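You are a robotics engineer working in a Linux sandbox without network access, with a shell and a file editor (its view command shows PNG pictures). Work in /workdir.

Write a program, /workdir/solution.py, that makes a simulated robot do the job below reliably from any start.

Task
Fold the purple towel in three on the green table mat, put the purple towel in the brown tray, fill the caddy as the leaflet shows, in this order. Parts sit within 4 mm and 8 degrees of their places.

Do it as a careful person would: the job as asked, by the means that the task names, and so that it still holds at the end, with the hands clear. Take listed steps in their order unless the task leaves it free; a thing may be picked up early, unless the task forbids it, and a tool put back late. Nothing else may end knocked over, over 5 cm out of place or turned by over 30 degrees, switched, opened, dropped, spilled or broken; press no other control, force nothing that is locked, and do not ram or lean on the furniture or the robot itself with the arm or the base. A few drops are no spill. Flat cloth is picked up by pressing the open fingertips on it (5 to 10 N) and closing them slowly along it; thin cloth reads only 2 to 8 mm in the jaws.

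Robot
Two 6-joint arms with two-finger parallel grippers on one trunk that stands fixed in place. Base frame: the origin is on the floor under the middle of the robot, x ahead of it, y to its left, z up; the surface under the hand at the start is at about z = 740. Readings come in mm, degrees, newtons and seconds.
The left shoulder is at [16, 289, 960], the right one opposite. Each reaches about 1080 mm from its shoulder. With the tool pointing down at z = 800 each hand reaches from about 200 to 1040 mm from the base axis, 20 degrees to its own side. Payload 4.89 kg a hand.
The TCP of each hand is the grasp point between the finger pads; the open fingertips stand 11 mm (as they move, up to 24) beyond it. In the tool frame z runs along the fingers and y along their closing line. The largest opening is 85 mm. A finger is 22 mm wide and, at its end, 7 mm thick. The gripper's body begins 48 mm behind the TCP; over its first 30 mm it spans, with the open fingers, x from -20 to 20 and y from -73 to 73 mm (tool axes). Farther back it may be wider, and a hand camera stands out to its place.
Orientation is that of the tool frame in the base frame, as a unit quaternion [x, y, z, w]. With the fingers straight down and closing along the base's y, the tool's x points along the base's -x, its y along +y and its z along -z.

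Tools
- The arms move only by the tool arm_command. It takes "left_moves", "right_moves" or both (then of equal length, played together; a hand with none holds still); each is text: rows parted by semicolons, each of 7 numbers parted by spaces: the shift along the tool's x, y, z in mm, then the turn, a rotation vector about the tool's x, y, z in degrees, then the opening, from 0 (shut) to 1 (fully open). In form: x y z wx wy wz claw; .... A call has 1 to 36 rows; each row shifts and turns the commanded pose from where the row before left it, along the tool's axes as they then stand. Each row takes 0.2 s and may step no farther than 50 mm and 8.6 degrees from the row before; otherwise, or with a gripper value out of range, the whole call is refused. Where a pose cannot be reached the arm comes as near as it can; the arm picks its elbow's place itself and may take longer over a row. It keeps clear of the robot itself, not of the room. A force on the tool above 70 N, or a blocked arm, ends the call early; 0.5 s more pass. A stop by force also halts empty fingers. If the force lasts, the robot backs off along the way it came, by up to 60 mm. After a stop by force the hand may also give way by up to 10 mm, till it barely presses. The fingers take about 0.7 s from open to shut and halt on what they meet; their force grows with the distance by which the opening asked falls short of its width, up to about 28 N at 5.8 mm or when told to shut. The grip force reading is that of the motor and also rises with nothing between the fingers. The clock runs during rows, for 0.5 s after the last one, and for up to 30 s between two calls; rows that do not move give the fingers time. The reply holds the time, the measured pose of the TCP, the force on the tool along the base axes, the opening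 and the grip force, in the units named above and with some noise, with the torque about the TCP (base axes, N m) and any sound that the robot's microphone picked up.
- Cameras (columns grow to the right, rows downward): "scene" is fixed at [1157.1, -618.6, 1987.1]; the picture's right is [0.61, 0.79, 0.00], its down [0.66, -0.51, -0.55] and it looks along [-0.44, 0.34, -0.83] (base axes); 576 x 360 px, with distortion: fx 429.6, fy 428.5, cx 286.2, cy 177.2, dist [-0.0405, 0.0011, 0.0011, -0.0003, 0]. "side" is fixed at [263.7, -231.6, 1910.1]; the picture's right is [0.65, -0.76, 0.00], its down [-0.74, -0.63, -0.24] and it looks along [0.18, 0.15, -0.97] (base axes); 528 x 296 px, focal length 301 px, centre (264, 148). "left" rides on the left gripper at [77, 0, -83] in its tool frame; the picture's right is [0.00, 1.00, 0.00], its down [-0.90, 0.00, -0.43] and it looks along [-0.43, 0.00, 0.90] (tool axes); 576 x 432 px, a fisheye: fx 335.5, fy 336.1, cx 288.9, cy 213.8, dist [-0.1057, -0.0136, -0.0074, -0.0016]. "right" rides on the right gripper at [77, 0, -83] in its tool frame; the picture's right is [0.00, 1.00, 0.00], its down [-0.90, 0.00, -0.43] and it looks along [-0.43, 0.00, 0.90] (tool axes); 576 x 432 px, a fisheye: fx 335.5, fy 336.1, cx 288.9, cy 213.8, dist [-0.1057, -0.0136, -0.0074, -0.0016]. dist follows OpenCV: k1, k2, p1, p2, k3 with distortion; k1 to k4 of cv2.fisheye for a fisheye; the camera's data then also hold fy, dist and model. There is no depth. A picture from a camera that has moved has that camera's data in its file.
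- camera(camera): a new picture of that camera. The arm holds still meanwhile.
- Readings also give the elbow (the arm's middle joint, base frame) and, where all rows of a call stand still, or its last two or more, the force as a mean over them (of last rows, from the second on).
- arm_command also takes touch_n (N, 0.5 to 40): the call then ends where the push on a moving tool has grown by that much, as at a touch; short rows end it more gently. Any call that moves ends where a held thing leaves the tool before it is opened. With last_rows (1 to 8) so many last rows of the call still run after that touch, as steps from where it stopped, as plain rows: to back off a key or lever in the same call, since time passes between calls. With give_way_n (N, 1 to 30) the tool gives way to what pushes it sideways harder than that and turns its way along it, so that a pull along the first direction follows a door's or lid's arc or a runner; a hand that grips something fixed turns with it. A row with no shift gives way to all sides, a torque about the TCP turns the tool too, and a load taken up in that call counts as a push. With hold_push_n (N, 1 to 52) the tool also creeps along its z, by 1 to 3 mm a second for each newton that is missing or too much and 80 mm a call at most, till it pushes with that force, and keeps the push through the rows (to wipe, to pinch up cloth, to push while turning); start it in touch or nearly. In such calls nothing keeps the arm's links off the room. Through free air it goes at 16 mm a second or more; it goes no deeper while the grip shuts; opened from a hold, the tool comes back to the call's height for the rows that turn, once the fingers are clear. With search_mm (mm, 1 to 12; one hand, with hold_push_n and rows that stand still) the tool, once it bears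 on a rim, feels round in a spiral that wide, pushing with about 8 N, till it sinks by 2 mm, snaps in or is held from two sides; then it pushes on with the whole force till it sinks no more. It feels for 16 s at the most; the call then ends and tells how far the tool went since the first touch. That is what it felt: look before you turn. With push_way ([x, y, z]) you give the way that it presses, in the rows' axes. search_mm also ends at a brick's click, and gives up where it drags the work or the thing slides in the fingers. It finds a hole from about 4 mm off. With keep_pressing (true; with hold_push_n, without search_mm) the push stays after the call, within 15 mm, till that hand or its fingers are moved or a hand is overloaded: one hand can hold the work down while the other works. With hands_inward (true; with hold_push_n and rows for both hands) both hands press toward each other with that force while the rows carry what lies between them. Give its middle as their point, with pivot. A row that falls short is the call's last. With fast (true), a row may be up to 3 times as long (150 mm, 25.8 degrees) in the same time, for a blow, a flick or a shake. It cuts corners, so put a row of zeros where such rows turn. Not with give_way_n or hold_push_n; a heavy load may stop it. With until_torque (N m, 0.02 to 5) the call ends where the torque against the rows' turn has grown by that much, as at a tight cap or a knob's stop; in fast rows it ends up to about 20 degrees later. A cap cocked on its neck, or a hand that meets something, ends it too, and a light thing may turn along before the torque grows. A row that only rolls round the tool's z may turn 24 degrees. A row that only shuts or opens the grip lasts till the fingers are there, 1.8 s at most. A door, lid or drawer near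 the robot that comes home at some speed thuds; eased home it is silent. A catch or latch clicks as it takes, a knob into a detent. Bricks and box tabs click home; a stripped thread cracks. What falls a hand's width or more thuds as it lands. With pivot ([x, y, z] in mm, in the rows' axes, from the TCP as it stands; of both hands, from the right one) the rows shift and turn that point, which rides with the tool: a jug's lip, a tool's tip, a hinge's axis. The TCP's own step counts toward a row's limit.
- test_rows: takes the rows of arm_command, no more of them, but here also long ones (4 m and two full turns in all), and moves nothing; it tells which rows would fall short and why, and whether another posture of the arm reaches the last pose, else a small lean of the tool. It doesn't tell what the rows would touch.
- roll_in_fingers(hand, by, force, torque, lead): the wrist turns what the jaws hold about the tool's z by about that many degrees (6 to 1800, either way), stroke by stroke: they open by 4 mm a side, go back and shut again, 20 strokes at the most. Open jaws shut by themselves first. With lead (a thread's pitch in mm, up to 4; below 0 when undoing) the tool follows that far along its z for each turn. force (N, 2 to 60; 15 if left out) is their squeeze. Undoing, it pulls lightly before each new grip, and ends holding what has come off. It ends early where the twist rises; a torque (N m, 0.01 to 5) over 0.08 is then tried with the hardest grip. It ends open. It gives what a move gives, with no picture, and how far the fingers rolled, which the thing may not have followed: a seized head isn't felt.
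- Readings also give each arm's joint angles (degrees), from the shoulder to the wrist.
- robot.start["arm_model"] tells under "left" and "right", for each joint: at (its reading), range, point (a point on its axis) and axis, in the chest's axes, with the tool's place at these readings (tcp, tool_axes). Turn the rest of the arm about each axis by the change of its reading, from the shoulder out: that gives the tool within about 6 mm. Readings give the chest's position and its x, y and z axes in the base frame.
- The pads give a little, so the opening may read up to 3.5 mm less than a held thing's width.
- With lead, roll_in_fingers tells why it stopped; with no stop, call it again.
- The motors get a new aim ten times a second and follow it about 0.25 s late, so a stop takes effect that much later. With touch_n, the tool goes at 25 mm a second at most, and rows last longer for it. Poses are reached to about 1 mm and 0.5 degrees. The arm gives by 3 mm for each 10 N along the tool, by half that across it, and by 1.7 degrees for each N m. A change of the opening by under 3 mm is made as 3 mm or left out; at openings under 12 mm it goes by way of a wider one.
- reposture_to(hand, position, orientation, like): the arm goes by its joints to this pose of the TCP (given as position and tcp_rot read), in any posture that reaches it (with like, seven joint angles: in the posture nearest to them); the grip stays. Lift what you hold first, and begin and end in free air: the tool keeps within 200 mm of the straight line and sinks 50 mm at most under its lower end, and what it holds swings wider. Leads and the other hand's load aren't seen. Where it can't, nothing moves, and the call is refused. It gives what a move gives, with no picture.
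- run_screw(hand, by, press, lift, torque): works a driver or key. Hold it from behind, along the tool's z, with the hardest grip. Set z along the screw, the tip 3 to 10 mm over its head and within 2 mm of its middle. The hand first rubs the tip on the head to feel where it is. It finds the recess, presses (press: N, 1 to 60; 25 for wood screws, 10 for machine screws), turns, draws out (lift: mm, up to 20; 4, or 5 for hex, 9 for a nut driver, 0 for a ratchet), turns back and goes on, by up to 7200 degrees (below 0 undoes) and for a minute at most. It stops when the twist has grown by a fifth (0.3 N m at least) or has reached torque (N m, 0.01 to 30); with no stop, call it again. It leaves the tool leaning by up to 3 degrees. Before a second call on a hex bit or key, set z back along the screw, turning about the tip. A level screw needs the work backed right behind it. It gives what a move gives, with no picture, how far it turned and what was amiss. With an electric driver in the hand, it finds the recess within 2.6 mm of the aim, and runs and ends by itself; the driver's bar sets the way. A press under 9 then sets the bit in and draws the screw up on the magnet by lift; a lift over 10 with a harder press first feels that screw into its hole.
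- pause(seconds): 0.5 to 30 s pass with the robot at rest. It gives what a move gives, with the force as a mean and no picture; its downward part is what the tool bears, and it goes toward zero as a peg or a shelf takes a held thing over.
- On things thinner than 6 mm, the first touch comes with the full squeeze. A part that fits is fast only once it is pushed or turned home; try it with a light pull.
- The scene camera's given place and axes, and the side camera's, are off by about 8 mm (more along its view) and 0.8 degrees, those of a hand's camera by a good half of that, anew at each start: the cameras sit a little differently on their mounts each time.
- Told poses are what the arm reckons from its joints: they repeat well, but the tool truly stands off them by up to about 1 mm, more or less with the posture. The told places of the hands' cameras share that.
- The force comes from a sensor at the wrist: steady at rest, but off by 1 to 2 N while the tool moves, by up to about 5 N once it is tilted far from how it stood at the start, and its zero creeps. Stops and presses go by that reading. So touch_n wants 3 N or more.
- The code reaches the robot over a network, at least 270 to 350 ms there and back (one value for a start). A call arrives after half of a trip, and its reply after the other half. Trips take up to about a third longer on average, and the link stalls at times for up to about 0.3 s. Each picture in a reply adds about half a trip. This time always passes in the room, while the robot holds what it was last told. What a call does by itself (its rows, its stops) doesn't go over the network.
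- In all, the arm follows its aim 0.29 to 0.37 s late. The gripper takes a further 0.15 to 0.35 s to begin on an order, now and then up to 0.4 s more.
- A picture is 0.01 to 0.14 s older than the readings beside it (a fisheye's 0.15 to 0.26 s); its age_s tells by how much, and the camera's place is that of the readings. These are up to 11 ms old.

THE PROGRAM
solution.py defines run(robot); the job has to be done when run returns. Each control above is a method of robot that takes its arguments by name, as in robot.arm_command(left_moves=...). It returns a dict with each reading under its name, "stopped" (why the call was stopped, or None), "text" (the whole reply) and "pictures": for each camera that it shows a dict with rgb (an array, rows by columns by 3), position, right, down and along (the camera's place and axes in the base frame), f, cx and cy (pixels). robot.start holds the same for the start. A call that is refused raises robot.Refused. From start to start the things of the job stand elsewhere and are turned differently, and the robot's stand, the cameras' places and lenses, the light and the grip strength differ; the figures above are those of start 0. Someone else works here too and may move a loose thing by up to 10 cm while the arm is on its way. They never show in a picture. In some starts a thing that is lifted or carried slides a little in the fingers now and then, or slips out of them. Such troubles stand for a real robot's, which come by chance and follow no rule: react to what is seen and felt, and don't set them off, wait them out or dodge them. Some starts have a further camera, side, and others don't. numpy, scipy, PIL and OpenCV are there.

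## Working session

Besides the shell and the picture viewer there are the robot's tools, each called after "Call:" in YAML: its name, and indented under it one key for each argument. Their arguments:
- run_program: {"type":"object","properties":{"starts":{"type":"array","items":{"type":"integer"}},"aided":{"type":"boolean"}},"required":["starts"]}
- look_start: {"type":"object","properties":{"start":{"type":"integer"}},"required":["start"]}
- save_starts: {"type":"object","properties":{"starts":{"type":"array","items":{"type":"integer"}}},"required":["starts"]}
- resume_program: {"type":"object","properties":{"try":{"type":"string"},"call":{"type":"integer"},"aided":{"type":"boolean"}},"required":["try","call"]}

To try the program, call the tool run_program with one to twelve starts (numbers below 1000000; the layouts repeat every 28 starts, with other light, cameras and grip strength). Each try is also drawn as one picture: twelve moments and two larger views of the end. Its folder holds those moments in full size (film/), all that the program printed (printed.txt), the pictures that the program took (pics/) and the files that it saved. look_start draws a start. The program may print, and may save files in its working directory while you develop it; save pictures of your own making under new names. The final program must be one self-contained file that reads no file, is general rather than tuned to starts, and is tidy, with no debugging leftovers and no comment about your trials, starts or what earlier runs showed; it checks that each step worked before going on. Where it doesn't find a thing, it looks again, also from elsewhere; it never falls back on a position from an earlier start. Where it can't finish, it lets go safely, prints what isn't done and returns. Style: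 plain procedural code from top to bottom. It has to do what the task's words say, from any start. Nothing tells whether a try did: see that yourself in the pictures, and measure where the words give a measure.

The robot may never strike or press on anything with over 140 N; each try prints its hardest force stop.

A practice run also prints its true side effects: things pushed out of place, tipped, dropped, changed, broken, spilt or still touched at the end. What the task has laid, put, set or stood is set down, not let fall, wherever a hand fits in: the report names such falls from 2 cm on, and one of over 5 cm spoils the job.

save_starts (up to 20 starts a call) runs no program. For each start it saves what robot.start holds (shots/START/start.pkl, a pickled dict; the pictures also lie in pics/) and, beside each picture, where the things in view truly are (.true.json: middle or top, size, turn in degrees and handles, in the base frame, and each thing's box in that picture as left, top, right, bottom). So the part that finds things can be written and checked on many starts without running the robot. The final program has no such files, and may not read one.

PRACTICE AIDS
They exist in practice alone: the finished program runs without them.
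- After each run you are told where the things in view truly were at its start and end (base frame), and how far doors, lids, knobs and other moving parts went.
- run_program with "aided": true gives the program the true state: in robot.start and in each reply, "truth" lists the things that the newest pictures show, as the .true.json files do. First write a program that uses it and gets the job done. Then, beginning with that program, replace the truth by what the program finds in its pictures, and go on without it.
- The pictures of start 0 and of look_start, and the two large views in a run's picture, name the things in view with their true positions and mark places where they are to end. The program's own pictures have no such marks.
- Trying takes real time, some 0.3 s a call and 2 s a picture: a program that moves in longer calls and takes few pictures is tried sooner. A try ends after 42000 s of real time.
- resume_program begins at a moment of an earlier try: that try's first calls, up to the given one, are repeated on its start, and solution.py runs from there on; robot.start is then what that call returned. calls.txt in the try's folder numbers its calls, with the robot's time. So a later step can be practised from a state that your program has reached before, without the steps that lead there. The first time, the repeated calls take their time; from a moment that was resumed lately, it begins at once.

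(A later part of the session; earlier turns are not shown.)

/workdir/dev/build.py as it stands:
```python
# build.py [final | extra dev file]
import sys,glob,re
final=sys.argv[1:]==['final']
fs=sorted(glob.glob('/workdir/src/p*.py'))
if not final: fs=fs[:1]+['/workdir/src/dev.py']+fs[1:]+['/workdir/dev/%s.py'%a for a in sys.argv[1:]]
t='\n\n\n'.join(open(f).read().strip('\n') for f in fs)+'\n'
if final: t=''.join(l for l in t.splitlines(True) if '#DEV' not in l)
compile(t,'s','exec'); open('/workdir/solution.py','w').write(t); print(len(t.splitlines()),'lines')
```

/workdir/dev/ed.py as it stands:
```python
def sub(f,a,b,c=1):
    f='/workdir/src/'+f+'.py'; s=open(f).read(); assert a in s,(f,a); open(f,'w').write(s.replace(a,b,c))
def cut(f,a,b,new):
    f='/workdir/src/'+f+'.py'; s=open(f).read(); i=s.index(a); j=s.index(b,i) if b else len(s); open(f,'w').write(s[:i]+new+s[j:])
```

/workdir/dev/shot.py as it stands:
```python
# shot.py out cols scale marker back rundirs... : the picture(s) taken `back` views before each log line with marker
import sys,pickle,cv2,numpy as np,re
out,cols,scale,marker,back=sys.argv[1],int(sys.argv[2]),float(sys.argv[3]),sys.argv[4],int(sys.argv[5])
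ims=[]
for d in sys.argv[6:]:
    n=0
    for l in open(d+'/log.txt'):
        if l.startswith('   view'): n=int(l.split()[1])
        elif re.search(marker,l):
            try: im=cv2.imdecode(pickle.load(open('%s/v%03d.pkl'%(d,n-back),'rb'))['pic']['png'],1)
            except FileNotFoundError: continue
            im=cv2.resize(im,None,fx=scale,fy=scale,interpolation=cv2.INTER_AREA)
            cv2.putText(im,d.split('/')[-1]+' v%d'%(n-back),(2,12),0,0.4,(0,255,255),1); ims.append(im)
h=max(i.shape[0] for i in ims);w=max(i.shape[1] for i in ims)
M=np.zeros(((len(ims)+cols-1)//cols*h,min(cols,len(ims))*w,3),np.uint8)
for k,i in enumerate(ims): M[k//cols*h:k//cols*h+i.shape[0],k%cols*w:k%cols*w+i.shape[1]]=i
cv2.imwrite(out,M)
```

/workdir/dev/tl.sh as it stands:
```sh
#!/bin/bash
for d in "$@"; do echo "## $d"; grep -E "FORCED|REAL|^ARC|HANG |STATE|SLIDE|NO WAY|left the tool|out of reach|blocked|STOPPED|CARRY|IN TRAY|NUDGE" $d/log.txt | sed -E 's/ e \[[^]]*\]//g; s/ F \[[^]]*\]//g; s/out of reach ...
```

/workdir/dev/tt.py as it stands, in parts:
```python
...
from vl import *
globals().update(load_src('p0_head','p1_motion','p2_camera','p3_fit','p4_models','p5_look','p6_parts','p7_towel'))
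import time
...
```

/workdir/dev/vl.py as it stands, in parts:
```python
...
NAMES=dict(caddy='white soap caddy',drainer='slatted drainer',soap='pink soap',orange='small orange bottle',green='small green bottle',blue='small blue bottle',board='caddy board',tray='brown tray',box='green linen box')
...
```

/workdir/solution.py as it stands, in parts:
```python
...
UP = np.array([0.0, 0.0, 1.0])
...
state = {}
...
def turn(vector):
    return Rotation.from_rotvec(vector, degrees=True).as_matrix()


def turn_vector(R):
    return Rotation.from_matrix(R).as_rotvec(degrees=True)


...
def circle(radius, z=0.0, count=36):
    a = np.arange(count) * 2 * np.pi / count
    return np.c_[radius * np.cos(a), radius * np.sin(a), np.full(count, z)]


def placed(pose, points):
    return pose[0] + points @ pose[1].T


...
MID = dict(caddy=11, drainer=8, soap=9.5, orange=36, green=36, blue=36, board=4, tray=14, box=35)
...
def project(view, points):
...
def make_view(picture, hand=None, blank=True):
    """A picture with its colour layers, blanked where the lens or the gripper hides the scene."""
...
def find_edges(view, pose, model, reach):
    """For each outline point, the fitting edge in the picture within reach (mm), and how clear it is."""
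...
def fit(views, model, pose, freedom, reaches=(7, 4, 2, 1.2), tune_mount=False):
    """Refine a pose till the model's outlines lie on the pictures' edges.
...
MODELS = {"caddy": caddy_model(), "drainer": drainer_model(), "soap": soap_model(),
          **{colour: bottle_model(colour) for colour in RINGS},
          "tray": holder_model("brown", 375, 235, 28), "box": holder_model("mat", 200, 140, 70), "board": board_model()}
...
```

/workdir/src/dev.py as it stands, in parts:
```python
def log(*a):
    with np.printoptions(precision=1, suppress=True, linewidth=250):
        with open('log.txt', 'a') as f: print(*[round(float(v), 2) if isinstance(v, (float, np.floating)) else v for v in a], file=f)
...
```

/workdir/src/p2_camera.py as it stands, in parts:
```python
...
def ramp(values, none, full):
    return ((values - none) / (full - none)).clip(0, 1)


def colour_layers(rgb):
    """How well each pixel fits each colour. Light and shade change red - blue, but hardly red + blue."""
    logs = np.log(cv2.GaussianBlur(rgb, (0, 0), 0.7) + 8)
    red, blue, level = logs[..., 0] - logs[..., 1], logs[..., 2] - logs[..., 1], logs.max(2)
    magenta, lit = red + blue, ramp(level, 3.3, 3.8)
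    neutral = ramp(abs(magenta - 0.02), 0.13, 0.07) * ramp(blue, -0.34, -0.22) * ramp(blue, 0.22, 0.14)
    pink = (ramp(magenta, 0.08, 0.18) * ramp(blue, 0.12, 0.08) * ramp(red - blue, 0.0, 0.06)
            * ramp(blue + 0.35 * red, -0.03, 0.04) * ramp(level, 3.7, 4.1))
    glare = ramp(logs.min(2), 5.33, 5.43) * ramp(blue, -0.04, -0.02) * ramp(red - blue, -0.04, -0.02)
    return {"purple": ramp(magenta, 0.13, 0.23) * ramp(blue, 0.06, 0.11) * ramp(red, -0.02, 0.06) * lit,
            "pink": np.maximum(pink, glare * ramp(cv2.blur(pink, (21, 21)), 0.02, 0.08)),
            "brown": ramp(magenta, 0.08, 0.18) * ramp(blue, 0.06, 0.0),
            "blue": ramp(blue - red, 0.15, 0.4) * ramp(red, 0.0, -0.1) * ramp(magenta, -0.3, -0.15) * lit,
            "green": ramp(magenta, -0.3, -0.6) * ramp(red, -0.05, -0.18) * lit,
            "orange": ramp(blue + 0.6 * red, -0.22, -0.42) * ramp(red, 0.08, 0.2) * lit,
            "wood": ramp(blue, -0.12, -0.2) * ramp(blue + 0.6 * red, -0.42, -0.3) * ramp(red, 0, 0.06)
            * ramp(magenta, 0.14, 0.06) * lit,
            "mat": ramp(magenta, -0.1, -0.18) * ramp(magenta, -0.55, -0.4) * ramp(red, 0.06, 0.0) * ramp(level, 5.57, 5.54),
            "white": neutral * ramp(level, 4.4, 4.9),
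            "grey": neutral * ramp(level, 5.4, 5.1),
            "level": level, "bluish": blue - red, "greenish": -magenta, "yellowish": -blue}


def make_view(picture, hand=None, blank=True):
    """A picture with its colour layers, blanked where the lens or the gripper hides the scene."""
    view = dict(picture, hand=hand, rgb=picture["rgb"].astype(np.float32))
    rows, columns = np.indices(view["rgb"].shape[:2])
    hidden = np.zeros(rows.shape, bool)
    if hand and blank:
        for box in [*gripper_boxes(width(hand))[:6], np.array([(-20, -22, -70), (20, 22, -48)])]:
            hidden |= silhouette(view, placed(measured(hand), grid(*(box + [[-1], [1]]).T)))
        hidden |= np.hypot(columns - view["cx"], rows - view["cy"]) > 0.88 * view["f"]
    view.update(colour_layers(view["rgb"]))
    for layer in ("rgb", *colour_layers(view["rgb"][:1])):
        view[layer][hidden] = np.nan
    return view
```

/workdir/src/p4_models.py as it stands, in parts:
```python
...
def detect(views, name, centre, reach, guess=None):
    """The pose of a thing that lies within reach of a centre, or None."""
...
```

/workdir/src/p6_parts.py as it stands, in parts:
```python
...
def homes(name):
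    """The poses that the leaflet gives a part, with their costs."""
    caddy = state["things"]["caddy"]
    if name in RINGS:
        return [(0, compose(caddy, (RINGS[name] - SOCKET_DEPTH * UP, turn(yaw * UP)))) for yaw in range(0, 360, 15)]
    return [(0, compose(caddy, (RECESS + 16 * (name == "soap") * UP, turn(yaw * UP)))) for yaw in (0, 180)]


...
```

View /tmp/a.png

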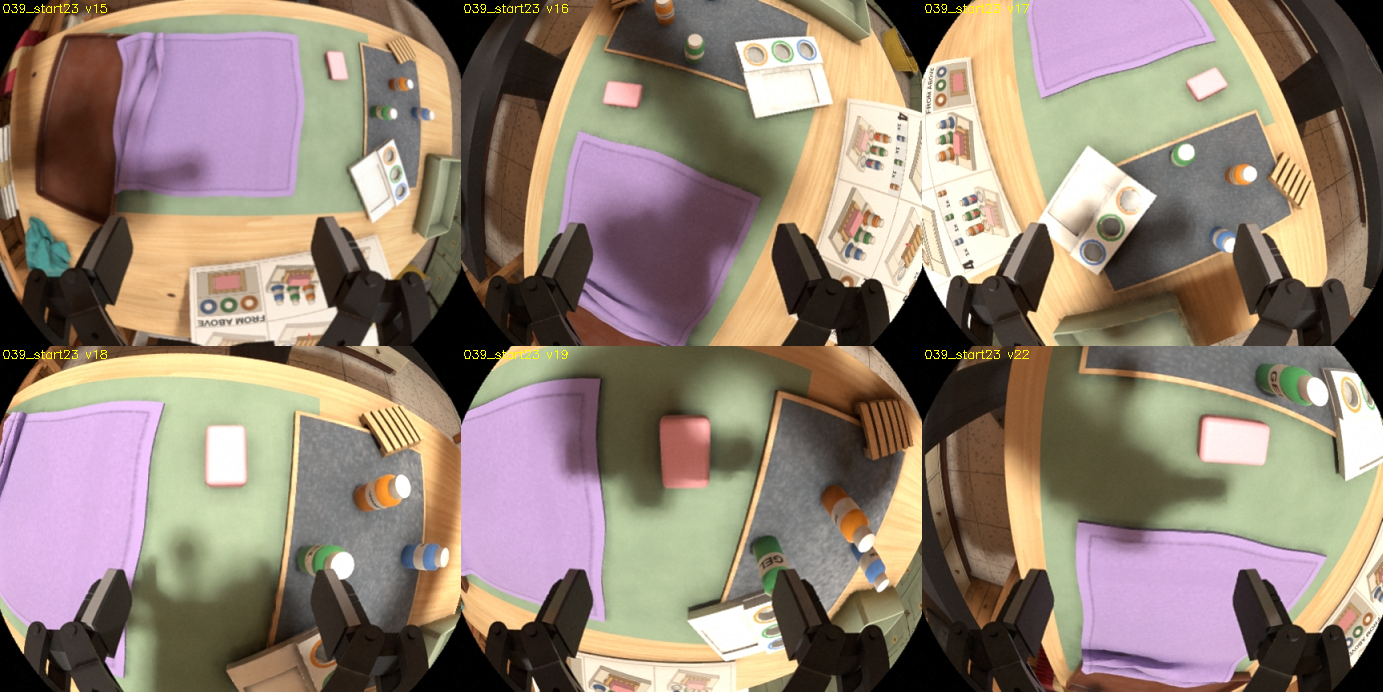

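```bash
cd /workdir && grep -A100 "view 22" runs/039_start23/log.txt | grep -v "t=" | cut -c1-160 | head -30; cat dev/homes.py | head -30; ls dev; grep -h "detect soap" runs/03[59]*/log.txt | cut -c15-70 | tr '\n' ' '
```

```text
   view 22 left 
   detect soap [(0.46, 1.0), (0.0, 0.95)]
   NOT FOUND soap [519.0, 9.0, 749.0]
   view 23 left 
   view 24 left 
   detect soap [(0.37, 1.0), (0.06, 0.73), (0.42, 0.72), (0.37, 0.65)]
   NOT FOUND soap [519.0, 9.0, 749.0]
   view 25 left 
   detect soap [(0.25, 1.0)]
   NOT FOUND soap [519.0, 9.0, 749.0]
calibrate right 0.66 [4.4 0.5 3.5 0.  0.  0. ]
   view 26 right 
calibrate right 0.77 [4.4 0.5 3.5 0.  0.  0. ]
   view 27 right 
   detect soap [(0.24, 1.0), (0.22, 0.94), (0.22, 0.82), (0.27, 0.73)]
   NOT FOUND soap [519.0, 9.0, 749.0]
calibrate right 0.53 [4.4 0.5 3.5 0.  0.  0. ]
   view 28 right 
   detect soap [(0.49, 1.0), (0.31, 0.85), (0.15, 0.84), (0.18, 0.79)]
   NOT FOUND soap [519.0, 9.0, 749.0]
   view 29 left 
   view 30 left 
   detect soap [(0.47, 1.0), (0.24, 0.66)]
   NOT FOUND soap [519.0, 9.0, 749.0]
   view 31 left 
   detect soap [(0.43, 1.0), (0.26, 0.71), (0.42, 0.62)]
   NOT FOUND soap [519.0, 9.0, 749.0]
calibrate right 0.55 [4.4 0.5 3.5 0.  0.  0. ]
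   view 32 right 
calibrate right 0.81 [4.4 1.  2.9 0.  0.  0. ]
import re,glob,sys,numpy as np,collections
D=collections.defaultdict(list)
for d in sys.argv[1:]:
    for l in open(d+'/log.txt'):
        m=re.match(r'   home\? (\w+) ([\d.]+) \[([^\]]*)\] \[([^\]]*)\]',l)
        if m:
            p=np.array(m[3].split(),float); D[m[1]].append((float(m[2]),np.hypot(*p[:2]),abs(p[2]),np.linalg.norm(np.array(m[4].split(),float))))
        m=re.match(r'   (caddy under it|in hand|last look|caddy again) ([\d.]+) \[([^\]]*)\]',l)
        if m: p=np.array(m[3].split(),float); D[m[1]].append((float(m[2]),np.hypot(*p[:2]),abs(p[2]),0))
for k,v in D.items():
    v=np.array(v); print(k,len(v),'share',np.sort(v[:,0])[:7],'xy',np.sort(v[:,1])[-5:].round(1),'z',np.sort(v[:,2])[-5:].round(1),'rot',np.sort(v[:,3])[-3:].round(1))
an7.py
build.py
collect.py
e1.py
e2.py
e3.py
e4.py
e5.py
e6.py
e7.py
ed.py
hangroom.py
homes.py
inhand.py
kin.py
last.sh
lib0.py
ll.sh
mont.py
pinch2.py
pinches.py
shot.py
slides.py
summ.py
summ2.py
t_fold.py
t_parts.py
t_towel.py
tb.py
tb2.py
tl.sh
track.py
tt.py
tv1.py
v.py
vl.py
vs.py
x1.py
x2.py
x3.py
x4.py
x5.py
x6.py
x7.py
 [(0.93, 1.0), (0.95, 0.63)]  [(0.85, 1.0), (0.84, 0.95)]  [(0.89, 1.0)]  [(0.94, 1.0), (0.91, 0.95)]  [(0.87, 1.0), (0.0, 0.95)]  [(0.97, 1.0), (0.96, 0.95)]  [(0.79, 1.0)]  [(0.89, 1.0), (0.83, 0.63), (0.94, 0.95)]  [(0.9, 1.0), (0.91, 0.68), (0.89, 0.64)]  [(0.94, 1.0), (0.94, 0.83), (0.94, 0.61), (0.94, 0.95)]  [(0.8, 1.0)]  [(0.9, 1.0), (0.92, 0.95)]  [(0.87, 1.0), (0.92, 0.67)]  [(0.76, 1.0), (0.75, 0.62), (0.77, 0.95)]  [(0.99, 1.0), (0.99, 0.95)]  [(0.11, 1.0), (0.06, 0.96)]  []  [(0.73, 1.0)]  [(0.5, 1.0), (0.44, 0.61), (0.46, 0.95)]  [(0.63, 1.0)]  [(0.77, 1.0), (0.76, 0.95)]  [(0.74, 1.0), (0.66, 0.64), (0.71, 0.95)]  [(0.82, 1.0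)]  [(0.99, 1.0), (0.9, 0.79), (1.0, 0.95)]  [(0.68, 1.0), (0.68, 0.67), (0.69, 0.95)]  [(0.88, 1.0)]  [(1.0, 1.0), (0.96, 0.72), (1.0, 0.95)]  [(0.87, 1.0), (0.89, 1.0), (0.86, 0.87), (0.12, 0.61),   [(0.93, 1.0)]  [(0.83, 1.0), (0.81, 0.79)]  [(0.91, 1.0), (0.91, 0.67), (0.92, 0.95)]  [(0.14, 1.0), (0.15, 0.93), (0.22, 0.86), (0.19, 0.85)]  []  [(0.98, 1.0)]  [(0.94, 1.0), (0.94, 0.95)]  [(0.65, 1.0), (0.69, 0.95)]  [(0.95, 1.0)]  [(0.85, 1.0), (0.8, 0.95)]  [(0.99, 1.0), (0.78, 0.64), (0.99, 0.95)]  [(0.79, 1.0)]  [(0.75, 1.0), (0.76, 0.64), (0.82, 0.95)]  [(0.92, 1.0), (0.92, 0.95)]  [(0.91, 1.0)]  [(0.95, 1.0), (0.94, 0.95)]  [(0.96, 1.0), (0.97, 1.0), (0.17, 0.65), (0.19, 0.62),   [(0.84, 1.0), (0.46, 0.61)]  [(0.9, 1.0), (0.91, 0.69), (0.89, 0.95)]  [(0.7, 1.0), (0.68, 0.77)]  [(0.89, 1.0), (0.89, 0.73), (0.94, 0.95)]  [(1.0, 1.0), (1.0, 0.79), (1.0, 0.95)]  [(0.85, 1.0)]  [(0.82, 1.0), (0.76, 0.95)]  [(0.95, 1.0), (0.94, 0.73), (0.94, 0.95)]  [(0.1, 1.0)]  []  [(0.64, 1.0), (0.75, 0.62)]  [(0.6, 1.0), (0.58, 0.95)]  [(0.46, 1.0), (0.0, 0.95)]  [(0.37, 1.0), (0.06, 0.73), (0.42, 0.72), (0.37, 0.65)]  [(0.25, 1.0)]  [(0.24, 1.0), (0.22, 0.94), (0.22, 0.82), (0.27, 0.73)]  [(0.49, 1.0), (0.31, 0.85), (0.15, 0.84), (0.18, 0.79)]  [(0.47, 1.0), (0.24, 0.66)]  [(0.43, 1.0), (0.26, 0.71), (0.42, 0.62)]  [(0.21, 1.0), (0.15, 0.95), (0.21, 0.83)]  [(0.16, 1.0), (0.3, 0.96), (0.18, 0.95), (0.19, 0.92)]  []  []  [(0.89, 1.0)]  [(0.93, 1.0), (0.94, 0.66), (0.82, 0.95)]  [(0.96, 1.0), (0.93, 0.81), (0.96, 0.95)]  [(0.57, 1.0)]  [(0.89, 1.0), (0.9, 0.95)]  [(0.52, 1.0), (0.19, 0.65), (0.0, 0.95)]  [(0.89, 1.0)]  [(0.86, 1.0), (0.87, 0.62), (0.83, 0.95)]  [(0.96, 1.0), (0.96, 0.62), (0.96, 0.95)]  [(0.9, 1.0)]  [(0.99, 1.0), (0.99, 0.95)]  [(0.17, 1.0), (0.15, 0.95), (0.26, 0.9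), (0.21, 0.89)]  []  [(0.99, 1.0)]  [(0.95, 1.0), (0.95, 0.95)]  [(0.84, 1.0), (0.84, 0.95)]  [(0.85, 1.0), (0.34, 0.61)]  [(0.94, 1.0), (0.21, 0.61), (0.92, 0.95)]  [(0.86, 1.0), (0.86, 0.95)] 
```

```bash
cd /workdir && cat dev/vl.py; cat > dev/edges.py <<'E'
# edges.py out name run:v,v ... : rgb+edges | cue layer, cropped around the true place
import sys,pickle,cv2,numpy as np
sys.path.insert(0,'/workdir'); import solution as S
from solution import *
S.log=lambda *a:None; S.log_found=lambda *a:None
def load(d,n):
    r=pickle.load(open('/workdir/runs/%s/v%03d.pkl'%(d,n),'rb')); pic=dict(r['pic']); pic['rgb']=cv2.imdecode(pic.pop('png'),1)[...,::-1]; h=r['cam']
    state.setdefault('mount',{})[h]=r['mount']
    state['reply']={h+'_position':r['tool'][0],h+'_tcp_rot':Rotation.from_matrix(r['tool'][1]).as_quat(),h+'_width':r['opening']}
    state['things']=r['things']
    return make_view(pic,h),r
if __name__=='__main__':
    out,name=sys.argv[1:3]; tiles=[]
    for a in sys.argv[3:]:
        d,ns=a.split(':'); L=[load(d,int(n)) for n in ns.split(',')]; views=[v for v,_ in L]; t=L[-1][1]['truth'][S.NAMES[name]]
        pose=(np.array(t['centre'])-S.MID[name]*UP,turn(t['yaw']*UP))
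        seen,share=fit(views,MODELS[name],pose,np.diag([6,6,5,6,6,8]))
        print(a,round(share,2),(seen[0]-pose[0]).round(1),turn_vector(pose[1].T@seen[1]).round(1))
        for v in views:
            c=project(v,np.array(t['centre'])); r=50*v['f']/np.linalg.norm(v['position']-t['centre']); k=150/r
            M=np.array([[k,0,150-k*c[0]],[0,k,150-k*c[1]]])
            im=cv2.warpAffine(np.nan_to_num(v['rgb'])[...,::-1].astype(np.uint8),M,(300,300))
            cue=cv2.warpAffine((np.nan_to_num(v[MODELS[name]['pieces'][0][1]]).clip(0,1)*255).astype(np.uint8),M,(300,300))
            for e in find_edges(v,seen,MODELS[name],1.2):
                q=M@np.r_[project(v,placed(seen,e[:3])),1]; cv2.circle(im,tuple(q.round().astype(int)),1,(255,0,0) if e[7]>.25 else (0,255,255),-1)
            tiles.append(np.vstack([im,np.dstack([cue]*3)]))
    cv2.imwrite(out,np.hstack(tiles))
E
grep -l "detect soap \[(0.5" runs/03[59]*/log.txt; grep -h -B3 "detect soap \[(0.5" runs/03[59]*/log.txt | grep -v t= | cut -c1-80;  python3 dev/edges.py /tmp/a.png soap 039_start23:21,22 039_start23:18,19
```

```text
import pickle,glob,cv2,numpy as np,os,sys,warnings
G={}
def load_src(*names):
    for n in names: exec(compile(open('/workdir/src/'+n+'.py').read(),n,'exec'),G)
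    G['log']=lambda *a: (print(*[np.round(v,2) if isinstance(v,(float,np.floating,np.ndarray)) else v for v in a]) if G.get('VERBOSE') else None)
    G['log_found']=lambda *a:None
    G['state'].update(mount={'left':np.zeros(6),'right':np.zeros(6)},things={})
    return G
def raw(f):
    d=pickle.load(open(f,'rb')); p=dict(d['pic']); p['rgb']=cv2.imdecode(p.pop('png'),1)[...,::-1].copy(); d['pic']=p
    return d
def runs(pat='01[89]_*'): return sorted(glob.glob('/workdir/runs/'+pat),key=lambda r:int(r.split('start')[1])%28)
NAMES=dict(caddy='white soap caddy',drainer='slatted drainer',soap='pink soap',orange='small orange bottle',green='small green bottle',blue='small blue bottle',board='caddy board',tray='brown tray',box='green linen box')
np.set_printoptions(precision=1,suppress=True,linewidth=220)
def tile(ims,cols,out='/tmp/m.jpg'):
    h=max(i.shape[0] for i in ims);w=max(i.shape[1] for i in ims)
    M=np.zeros((-(-len(ims)//cols)*h,cols*w,3),np.uint8)
    for k,i in enumerate(ims): M[k//cols*h:k//cols*h+i.shape[0],k%cols*w:k%cols*w+i.shape[1]]=np.nan_to_num(i if i.ndim==3 else i[...,None]).clip(0,255)
    cv2.imwrite(out,M[...,::-1],[1,92])
def getview(f):
    d=raw(f); h=d['cam']; p,R=d['tool']
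    G['state']['reply']={h+'_position':p,h+'_tcp_rot':G['Rotation'].from_matrix(R).as_quat(),h+'_width':d['opening']}
    v=G['make_view'](d['pic'],h); v['tag']=d['tag']; v['truth']=d['truth']; v['raw']=d['pic']['rgb']; v['tool']=(p,R); v['saved_mount']=d['mount']
    return v
def views(r,tags=None):
    return [getview(f) for f in sorted(glob.glob(r+'/v*.pkl')) if tags is None or pickle.load(open(f,'rb'))['tag'] in tags]
PAL=dict(purple=(150,60,200),pink=(255,120,170),brown=(70,25,10),blue=(0,60,255),green=(0,220,0),orange=(255,120,0),wood=(130,120,50),mat=(50,100,60),white=(150,150,150),grey=(60,60,80))
def classimg(v): return sum(v[k][...,None]*np.array(c) for k,c in PAL.items())
def calib(r,n=7):
    G['state']['mount']={'left':np.zeros(6),'right':np.zeros(6)}; G['state']['mount proof']={'left':0,'right':0}
    for f in sorted(glob.glob(r+'/v*.pkl'))[:n]:
        d=raw(f); getview(f)
        if d['opening']>84 and G['state']['mount proof'][d['cam']]<0.79: G['calibrate'](d['cam'],d['pic'])
def overlay(v,pose,model,half=60,size=300,base=None,reach=1.2):
    c=G['project'](v,G['placed'](pose,model['body'].mean(0))).round(); S=size/(2*half+1)
    im=cv2.resize(cv2.getRectSubPix(v['raw'] if base is None else np.nan_to_num(base).clip(0,255).astype(np.uint8),(2*half+1,)*2,tuple(map(float,c.clip(0,575)))),(size,size),interpolation=cv2.INTER_CUBIC)
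    e=G['find_edges'](v,pose,model,reach); P=G['project'](v,G['placed'](pose,e[:,:3])); ok=(abs(((P-e[:,3:5])*e[:,5:7]).sum(1))<1.3)&(e[:,7]>.25)
    for p,o,s in zip(P,ok,e[:,8]):
        q=(p-c+half+.5)*S; cv2.circle(im,(int(q[0]),int(q[1])),1,(0,255,255) if o else (255,0,0) if s else (0,0,0),-1)
    return im
runs/035_start23/log.txt
runs/039_start4/log.txt
   view 18 left 
   view 19 left 
   detect soap [(0.5, 1.0), (0.44, 0.61), (0.46, 0.95)]
--
   found caddy [556.6 180.3 759.5] tilt 0.71 yaw 32.67 ERR [ 0.6 -0.7  0.5] dtil
   detect drainer [(0.9, 1.0), (0.77, 0.98), (0.63, 0.87), (0.6, 0.84)]
   found drainer [389.6 312.1 754.1] tilt 0.89 yaw 134.18 ERR [-0.4  0.1 -1.9] d
   detect soap [(0.57, 1.0)]
--
   view 16 left 
   view 17 left 
   detect soap [(0.52, 1.0), (0.19, 0.65), (0.0, 0.95)]
039_start23:21,22 0.53 [0.4 2.1 7. ] [ 1.9  1.1 -0.6]
039_start23:18,19 0.6 [-0.9  0.3  2.7] [1.2 6.3 1.1]
```

View /tmp/a.png

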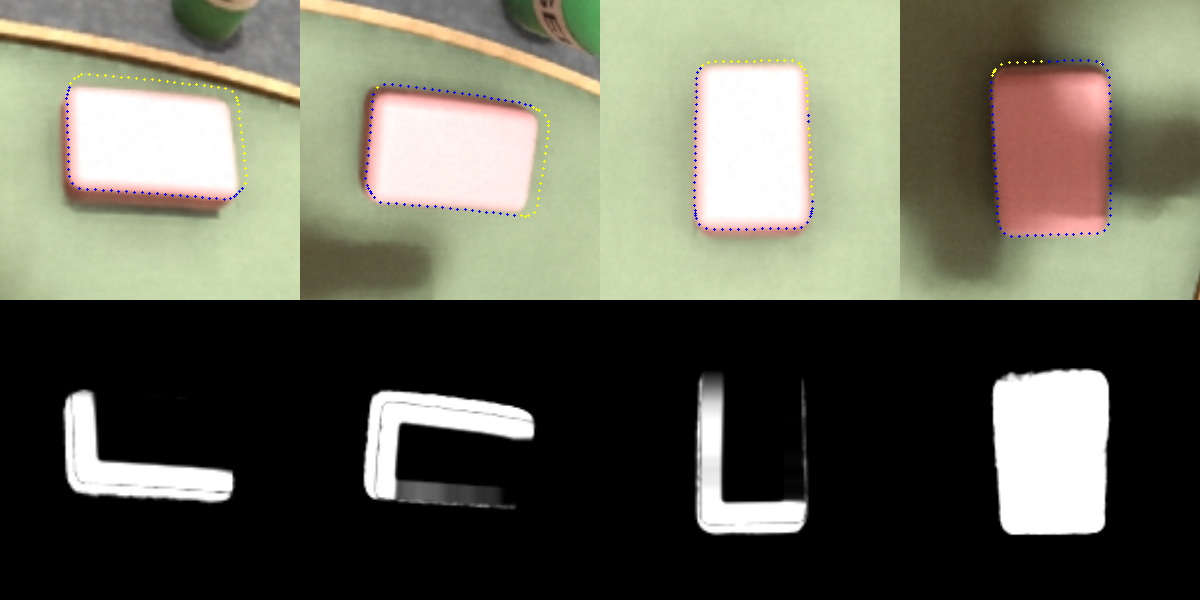

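```bash
cd /workdir && cat > dev/soapset.py <<'E'
import sys,glob,re; sys.path.insert(0,'/workdir/dev')
from edges import *
from multiprocessing import Pool
cv2.setNumThreads(1)
def cases(d):
    n=0; out=[]; first=True; ov=None
    for l in open('/workdir/runs/'+d+'/log.txt'):
        if l.startswith('   view'):
            n=int(l.split()[1])
            if ov is None and 'left' in l: ov=[n,n+1,n+2]
        elif l.startswith('   detect soap'):
            out.append((d,'survey' if first else 'near',ov if first else [n-1,n])); first=False
        elif l.startswith('   home? soap') and sum(c[1]=='home' for c in out)<2: out.append((d,'home',[n-1,n]))
    return out[:7]
def one(c):
    d,kind,ns=c; L=[load(d,n) for n in ns]; views=[v for v,_ in L]
    if len({v['hand'] for v in views})>1: return
    if kind=='survey': load(d,ns[-1]+3)
    t=L[-1][1]['truth'].get('pink soap')
    if not t: return
    if kind=='home':
        seen,share=fit(views,MODELS['soap'],homes('soap')[0][1],np.diag([3,3,3,4,4,5]),(5,3,1.5))
    else:
        detect(views,'soap',np.array(t['centre'])+(20,30,0),(130,130) if kind=='near' else (300,260))
        seen,share,_=max(state['last'],key=lambda r:r[1]+.3*r[2],default=(None,0,0))
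    e=placed(seen,9.5*UP)-t['centre'] if seen else np.full(3,999)
    return d,kind,ns,share,np.hypot(*e[:2]),abs(e[2])
if __name__=='__main__':
    C=[c for p in sys.argv[1:] for d in sorted(glob.glob('/workdir/runs/'+p)) for c in cases(d.split('/')[-1])]
    R=[r for r in Pool(8).map(one,C) if r]
    for k in ('survey','near','home'):
        v=np.array([r[3:] for r in R if r[1]==k and r[4]<30]); print(k,len(v),'share',np.sort(v[:,0])[:8].round(2),v[:,0].mean().round(3),'xy',np.sort(v[:,1])[-5:].round(1),v[:,1].mean().round(2),'z',np.sort(v[:,2])[-5:].round(1),v[:,2].mean().round(2))
    print([(r[0],r[2][-1],round(r[3],2),round(r[4])) for r in R if r[3]<.62 or r[4]>30])
E
nproc; export OMP_NUM_THREADS=1; time python3 dev/soapset.py '03[59]_*' | sed 's/np.float64//g'
cat > /tmp/e.py <<'E'
import sys; sys.path.insert(0,'/workdir/dev')
from ed import *
sub('p2_camera','''def colour_layers(rgb):''','''def with_glare(colour, glare):
    """A colour's layer, spread over the burnt-out patches that are edged with that colour."""
    joined = cv2.morphologyEx(np.maximum(colour, glare), cv2.MORPH_CLOSE, np.ones((3, 3)))
    labels = cv2.connectedComponents((joined > 0.2).astype(np.uint8))[1]
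    share = np.bincount(labels.ravel(), colour.ravel()) / np.bincount(labels.ravel()).clip(1)
    edged = np.maximum(ramp(share[labels], 0.015, 0.03), ramp(cv2.blur(colour, (21, 21)), 0.02, 0.08))
    return np.maximum(colour, joined * edged).astype(np.float32)


def colour_layers(rgb):''')
sub('p2_camera','''np.maximum(pink, glare * ramp(cv2.blur(pink, (21, 21)), 0.02, 0.08))''','with_glare(pink, glare)')
cut('p2_camera','            "wood"','            "mat"','')
cut('p2_camera','            "white"','            "level"','')
cut('p2_camera','    neutral =','    pink =','')
sub('p2_camera','''    view.update(colour_layers(view["rgb"]))
    for layer in ("rgb", *colour_layers(view["rgb"][:1])):
        view[layer][hidden] = np.nan
    return view''','''    layers = colour_layers(view["rgb"])
    for layer in (view["rgb"], *layers.values()):
        layer[hidden] = np.nan
    return {**view, **layers}''')
E
python3 /tmp/e.py; python3 dev/build.py; python3 dev/soapset.py '03[59]_*' | sed 's/np.float64//g'
```

```text
2
survey 20 share [0.58 0.71 0.78 0.78 0.82 0.82 0.82 0.84] 0.845 xy [1.9 2.5 2.7 5.1 6.1] 1.62 z [2.9 2.9 3.3 4.9 5.8] 2.03
near 54 share [0.18 0.18 0.19 0.22 0.37 0.47 0.5  0.51] 0.791 xy [2.4 5.4 7.2 8.2 9.6] 1.27 z [ 8.9  9.   9.1  9.3 14.3] 2.49
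home 41 share [0.84 0.87 0.87 0.87 0.88 0.88 0.88 0.88] 0.924 xy [0.9 1.  1.1 1.2 1.2] 0.55 z [2.1 2.2 2.2 2.2 2.4] 1.49
[('035_start23', 5, (0.17), 54), ('035_start23', 8, (0.18), 7), ('035_start23', 19, (0.5), 1), ('035_start23', 21, (0.61), 1), ('035_start8', 5, (0.14), 125), ('035_start8', 8, (0.19), 10), ('039_start23', 5, (0.11), 93), ('039_start23', 8, (0.22), 5), ('039_start23', 19, (0.59), 2), ('039_start23', 22, (0.47), 2), ('039_start23', 24, (0.37), 0), ('039_start23', 25, (0.01), 32), ('039_start4', 5, (0.58), 0), ('039_start4', 17, (0.51), 2), ('039_start8', 5, (0.14), 125), ('039_start8', 8, (0.18), 8)]
1559 lines
survey 20 share [0.69 0.71 0.81 0.83 0.84 0.85 0.85 0.86] 0.869 xy [2.5 2.7 3.9 5.  6.1] 1.74 z [2.8 2.9 4.9 5.1 5.8] 2.21
near 54 share [0.18 0.19 0.22 0.47 0.71 0.75 0.76 0.77] 0.859 xy [1.9 2.  5.4 8.2 9.6] 1.07 z [2.6 3.1 6.3 8.9 9.1] 1.59
home 41 share [0.85 0.87 0.87 0.87 0.88 0.88 0.88 0.89] 0.925 xy [0.9 1.  1.1 1.2 1.2] 0.55 z [2.1 2.2 2.2 2.2 2.6] 1.49
[('035_start23', 5, (0.19), 94), ('035_start23', 8, (0.17), 98), ('035_start8', 5, (0.18), 137), ('035_start8', 8, (0.19), 10), ('039_start23', 5, (0.19), 95), ('039_start23', 8, (0.22), 5), ('039_start23', 25, (0.47), 2), ('039_start8', 5, (0.24), 124), ('039_start8', 8, (0.18), 8)]
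real	0m17.659s
user	0m31.427s
sys	0m2.630s
```

```bash
cd /workdir && dev/tl.sh runs/039_start{0,3,4,7,8,9,10,15,16,18,21} | sed -E 's/\.[0-9]+//g; s/CARRY.*//'; python3 dev/homes.py runs/039_*; for d in runs/039_*; do echo $d $(grep -E "^PICK|FAILED|NOT FOUND|searched|NO WAY" $d/log.txt | awk '{print $1=="PICK"?$2:$1"_"$2"_"$3}'); done; for n in caddy drainer green blue orange board tray box; do echo $n $(grep -h "detect $n" runs/03[59]*/log.txt | python3 -c "
import sys
print(sorted(max([x[0] for x in eval(l.split(None,2)[2])],default=0) for l in sys.stdin)[:9])"); done; python3 dev/shot.py /tmp/a.png 6 0.44 '^CARRY|IN TRAY' 0 runs/039_start{0,3,4,7,8,9,10,15,16,18,21} >/dev/null; python3 dev/shot.py /tmp/b.png 6 0.44 '^CARRY' 1 runs/039_start{0,3,4,7,8,9,10,15,16,18,21};  python3 dev/shot.py /tmp/a.png 6 0.44 'IN TRAY' 0 runs/039_start{0,3,4,7,8,9,10,15,16,18,21}; python3 -c "
import cv2,numpy as np; cv2.imwrite('/tmp/a.png',np.vstack([cv2.imread('/tmp/b.png'),cv2.imread('/tmp/a.png')]))"
```

```text
## runs/039_start0
STATE 3 456 252 252 242|SLIDE -1 48 146 194|ARC 1 30 [-105 -107]|STATE 2 298 252 249 242|SLIDE 1 38 103 141|ARC -1 -30 [123. 122.]|FORCED SLIP -1 9 left|STATE 2 289 252 163 242|HANG 1 334|STATE 2 330 247 254 242|ARC -1 -30 [134. 139.]|
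## runs/039_start3
STATE 3 449 247 248 237|SLIDE -1 48 97 145|ARC 1 20 [-101 -103]|FORCED SLIP 1 7 right| t=163 l [ 373 -185. 841] w 4 r [ 630 -189 841] w 0 stopped in row 7 (right hand)|REAL SLIP|STATE 3 438 240 236 237|ARC 1 25 [-102 -103]|STATE 2 298 247 248 237|SLIDE 1 83 93 176|SLIDE 1 33 100 133|ARC -1 -30 [124. 125.]|
## runs/039_start4
 t=94 l [323 183 870] w 26 stopped in row 4 (left hand)|
## runs/039_start7
STATE 3 451 250 252 237|ARC 1 30 [-102. -104]|FORCED SLIP 1 7 right|STATE 3 426 207 256 237|HANG -1 455|STATE 3 442 249 251 237|ARC 1 30 [-104 -104]|STATE 2 287 250 254 237|ARC -1 -30 [118 117]|
## runs/039_start8
SLIDE -1 100 21 121|SLIDE 1 95 123 218|STATE 3 456 247 246 240|ARC 1 30 [-101 -106]|FORCED SLIP 1 8 left|STATE 3 438 171 248 240|SLIDE 1 103 69 172|HANG -1 461|STATE 3 446 250 266 240|ARC 1 30 [-105 -106]|STATE 2 305 252 265 240|SLIDE 1 118 103 221|ARC -1 -30 [125 124]|
## runs/039_start9
STATE 3 450 250 249 235|ARC 1 30 [-100 -103]|STATE 2 306 250 250 235|SLIDE 1 68 102 170|ARC -1 -30 [131. 127]|FORCED SLIP -1 9 left|STATE 2 292 251 152 235|HANG 1 325|STATE 2 306 245 249 235|ARC -1 -30 [128. 120.]|
## runs/039_start10
STATE 3 450 250 251 236|ARC 1 30 [-100 -103]|FORCED SLIP 1 12 right|STATE 3 427 159 250 236|HANG -1 452| t=178 l [ 421 -329 814] w 0 r [ 676 -333 815] w 4 stopped in row 3 (left hand)|STATE 3 426 150 245 236|HANG -1 452|STATE 3 444 250 237 236|ARC 1 30 [-101 -103]|STATE 2 304 246 250 236|SLIDE 1 28 95 123|ARC -1 -30 [123 127]|
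## runs/039_start15
STATE 3 449 253 248 234|ARC 1 30 [-101 -102]|STATE 2 304 255 251 234|ARC -1 -30 [127 126]|FORCED SLIP -1 8 left|STATE 2 296 255 162 234|HANG 1 324|STATE 2 313 251 251 234|ARC -1 -30 [128 128]|
## runs/039_start16
STATE 3 451 247 249 236|SLIDE -1 38 172 210|SLIDE -1 23 171 194|ARC 1 30 [-101. -103]| t=159 l [426 12 808] w 3 r [681 6 808] w 0 stopped in row 3 (right hand)|STATE 3 439 246 248 236|ARC 1 30 [-101 -103]|STATE 2 298 237 252 236|SLIDE 1 23 77 100|ARC -1 -30 [123 119]|FORCED SLIP -1 7 right|STATE 2 293 243 182 236|HANG 1 326|STATE 2 299 241 253 236|ARC -1 -30 [116 124. ]|
## runs/039_start18
STATE 3 458 256 252 236|ARC 1 30 [-106 -106]|STATE 2 290 250 250 236|ARC -1 -30 [119. 116.]|FORCED SLIP -1 9 right|STATE 2 290 247 150 236|HANG 1 332|STATE 2 304 245 243 236|ARC -1 -30 [126 113]|
## runs/039_start21
STATE 3 450 248 252 235|ARC 1 30 [-100 -103]|FORCED SLIP 1 10 right|STATE 3 420 172 252 235|HANG -1 452|STATE 3 451 247 251 235|ARC 1 30 [-102 -103]|STATE 2 291 253 255 235|SLIDE 1 38 97 135|ARC -1 -30 [120 119]|
last look 89 share [0.   0.27 0.58 0.65 0.66 0.68 0.69] xy [0.9 1.1 1.6 2.7 4. ] z [0. 0. 0. 0. 0.] rot [0. 0. 0.]
in hand 85 share [0.29 0.4  0.56 0.56 0.6  0.6  0.62] xy [ 1.3  1.5  3.1 11.1 11.7] z [2.6 3.3 3.4 4.6 7.3] rot [0. 0. 0.]
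caddy again 123 share [0.49 0.49 0.5  0.5  0.52 0.52 0.52] xy [1.  1.6 4.8 4.9 5.2] z [0. 0. 0. 0. 0.] rot [0. 0. 0.]
drainer 56 share [0.42 0.45 0.45 0.45 0.45 0.45 0.47] xy [1.9 2.  2.  2.3 2.5] z [1.5 1.6 1.6 1.7 1.8] rot [2.  2.1 3.2]
soap 45 share [0.82 0.84 0.85 0.85 0.85 0.87 0.87] xy [1.4 1.4 1.5 2.2 4.3] z [1.1 1.1 1.4 1.4 1.5] rot [2.2 2.5 2.6]
green 33 share [0.73 0.76 0.76 0.77 0.77 0.77 0.78] xy [0.9 1.  1.  1.2 1.2] z [0.6 0.7 0.8 0.9 1.2] rot [0.2 0.2 0.3]
blue 22 share [0.75 0.78 0.79 0.79 0.8  0.81 0.82] xy [1.1 1.1 1.1 1.1 1.2] z [0.5 0.5 0.6 0.7 0.9] rot [0.1 0.2 0.2]
orange 11 share [0.77 0.78 0.79 0.81 0.83 0.83 0.84] xy [0.9 1.  1.  1.1 1.2] z [0.4 0.5 0.6 0.6 0.7] rot [0.1 0.1 0.2]
runs/039_start0 green soap drainer soap green blue orange
runs/039_start10 drainer soap drainer searched_[1._1.1 soap green blue blue orange orange searched_[-0.3_-0.8
runs/039_start15 orange drainer soap soap green blue orange
runs/039_start16 NOT_FOUND_caddy NOT_FOUND_caddy green orange drainer CARRY_FAILED_ drainer drainer soap green blue orange
runs/039_start18 soap drainer soap green blue blue orange
runs/039_start21 orange soap drainer soap green blue orange
runs/039_start23 NOT_FOUND_soap NOT_FOUND_soap green soap GRASP_FAILED_False soap NOT_FOUND_soap NOT_FOUND_soap NOT_FOUND_soap NOT_FOUND_soap NOT_FOUND_soap NOT_FOUND_soap NOT_FOUND_soap NOT_FOUND_soap NOT_FOUND_soap NOT_FOUND_soap NOT_FOUND_soap
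runs/039_start3 green soap drainer soap green blue orange
runs/039_start4 orange soap CARRY_FAILED_ soap NOT_FOUND_soap soap drainer soap green blue orange
runs/039_start7 orange green drainer soap green blue blue blue blue GRASP_FAILED_False blue blue blue blue orange
runs/039_start8 NOT_FOUND_soap NOT_FOUND_soap orange soap drainer soap green blue orange
runs/039_start9 soap green drainer soap green blue orange
caddy [0.37, 0.48, 0.61, 0.64, 0.68, 0.69, 0.69, 0.7, 0.71]
drainer [0.84, 0.84, 0.85, 0.87, 0.87, 0.87, 0.88, 0.88, 0.88]
green [0.46, 0.57, 0.57, 0.69, 0.71, 0.72, 0.74, 0.74, 0.74]
blue [0.61, 0.62, 0.64, 0.64, 0.65, 0.66, 0.66, 0.66, 0.68]
orange [0.62, 0.69, 0.73, 0.74, 0.75, 0.75, 0.76, 0.76, 0.79]
board [0.67, 0.68, 0.68, 0.69, 0.7, 0.7, 0.7, 0.71, 0.72]
tray [0.57, 0.6, 0.62, 0.66, 0.66, 0.67, 0.7, 0.7, 0.71]
box [0, 0.4, 0.44, 0.44, 0.44, 0.45, 0.47, 0.47, 0.49]
```

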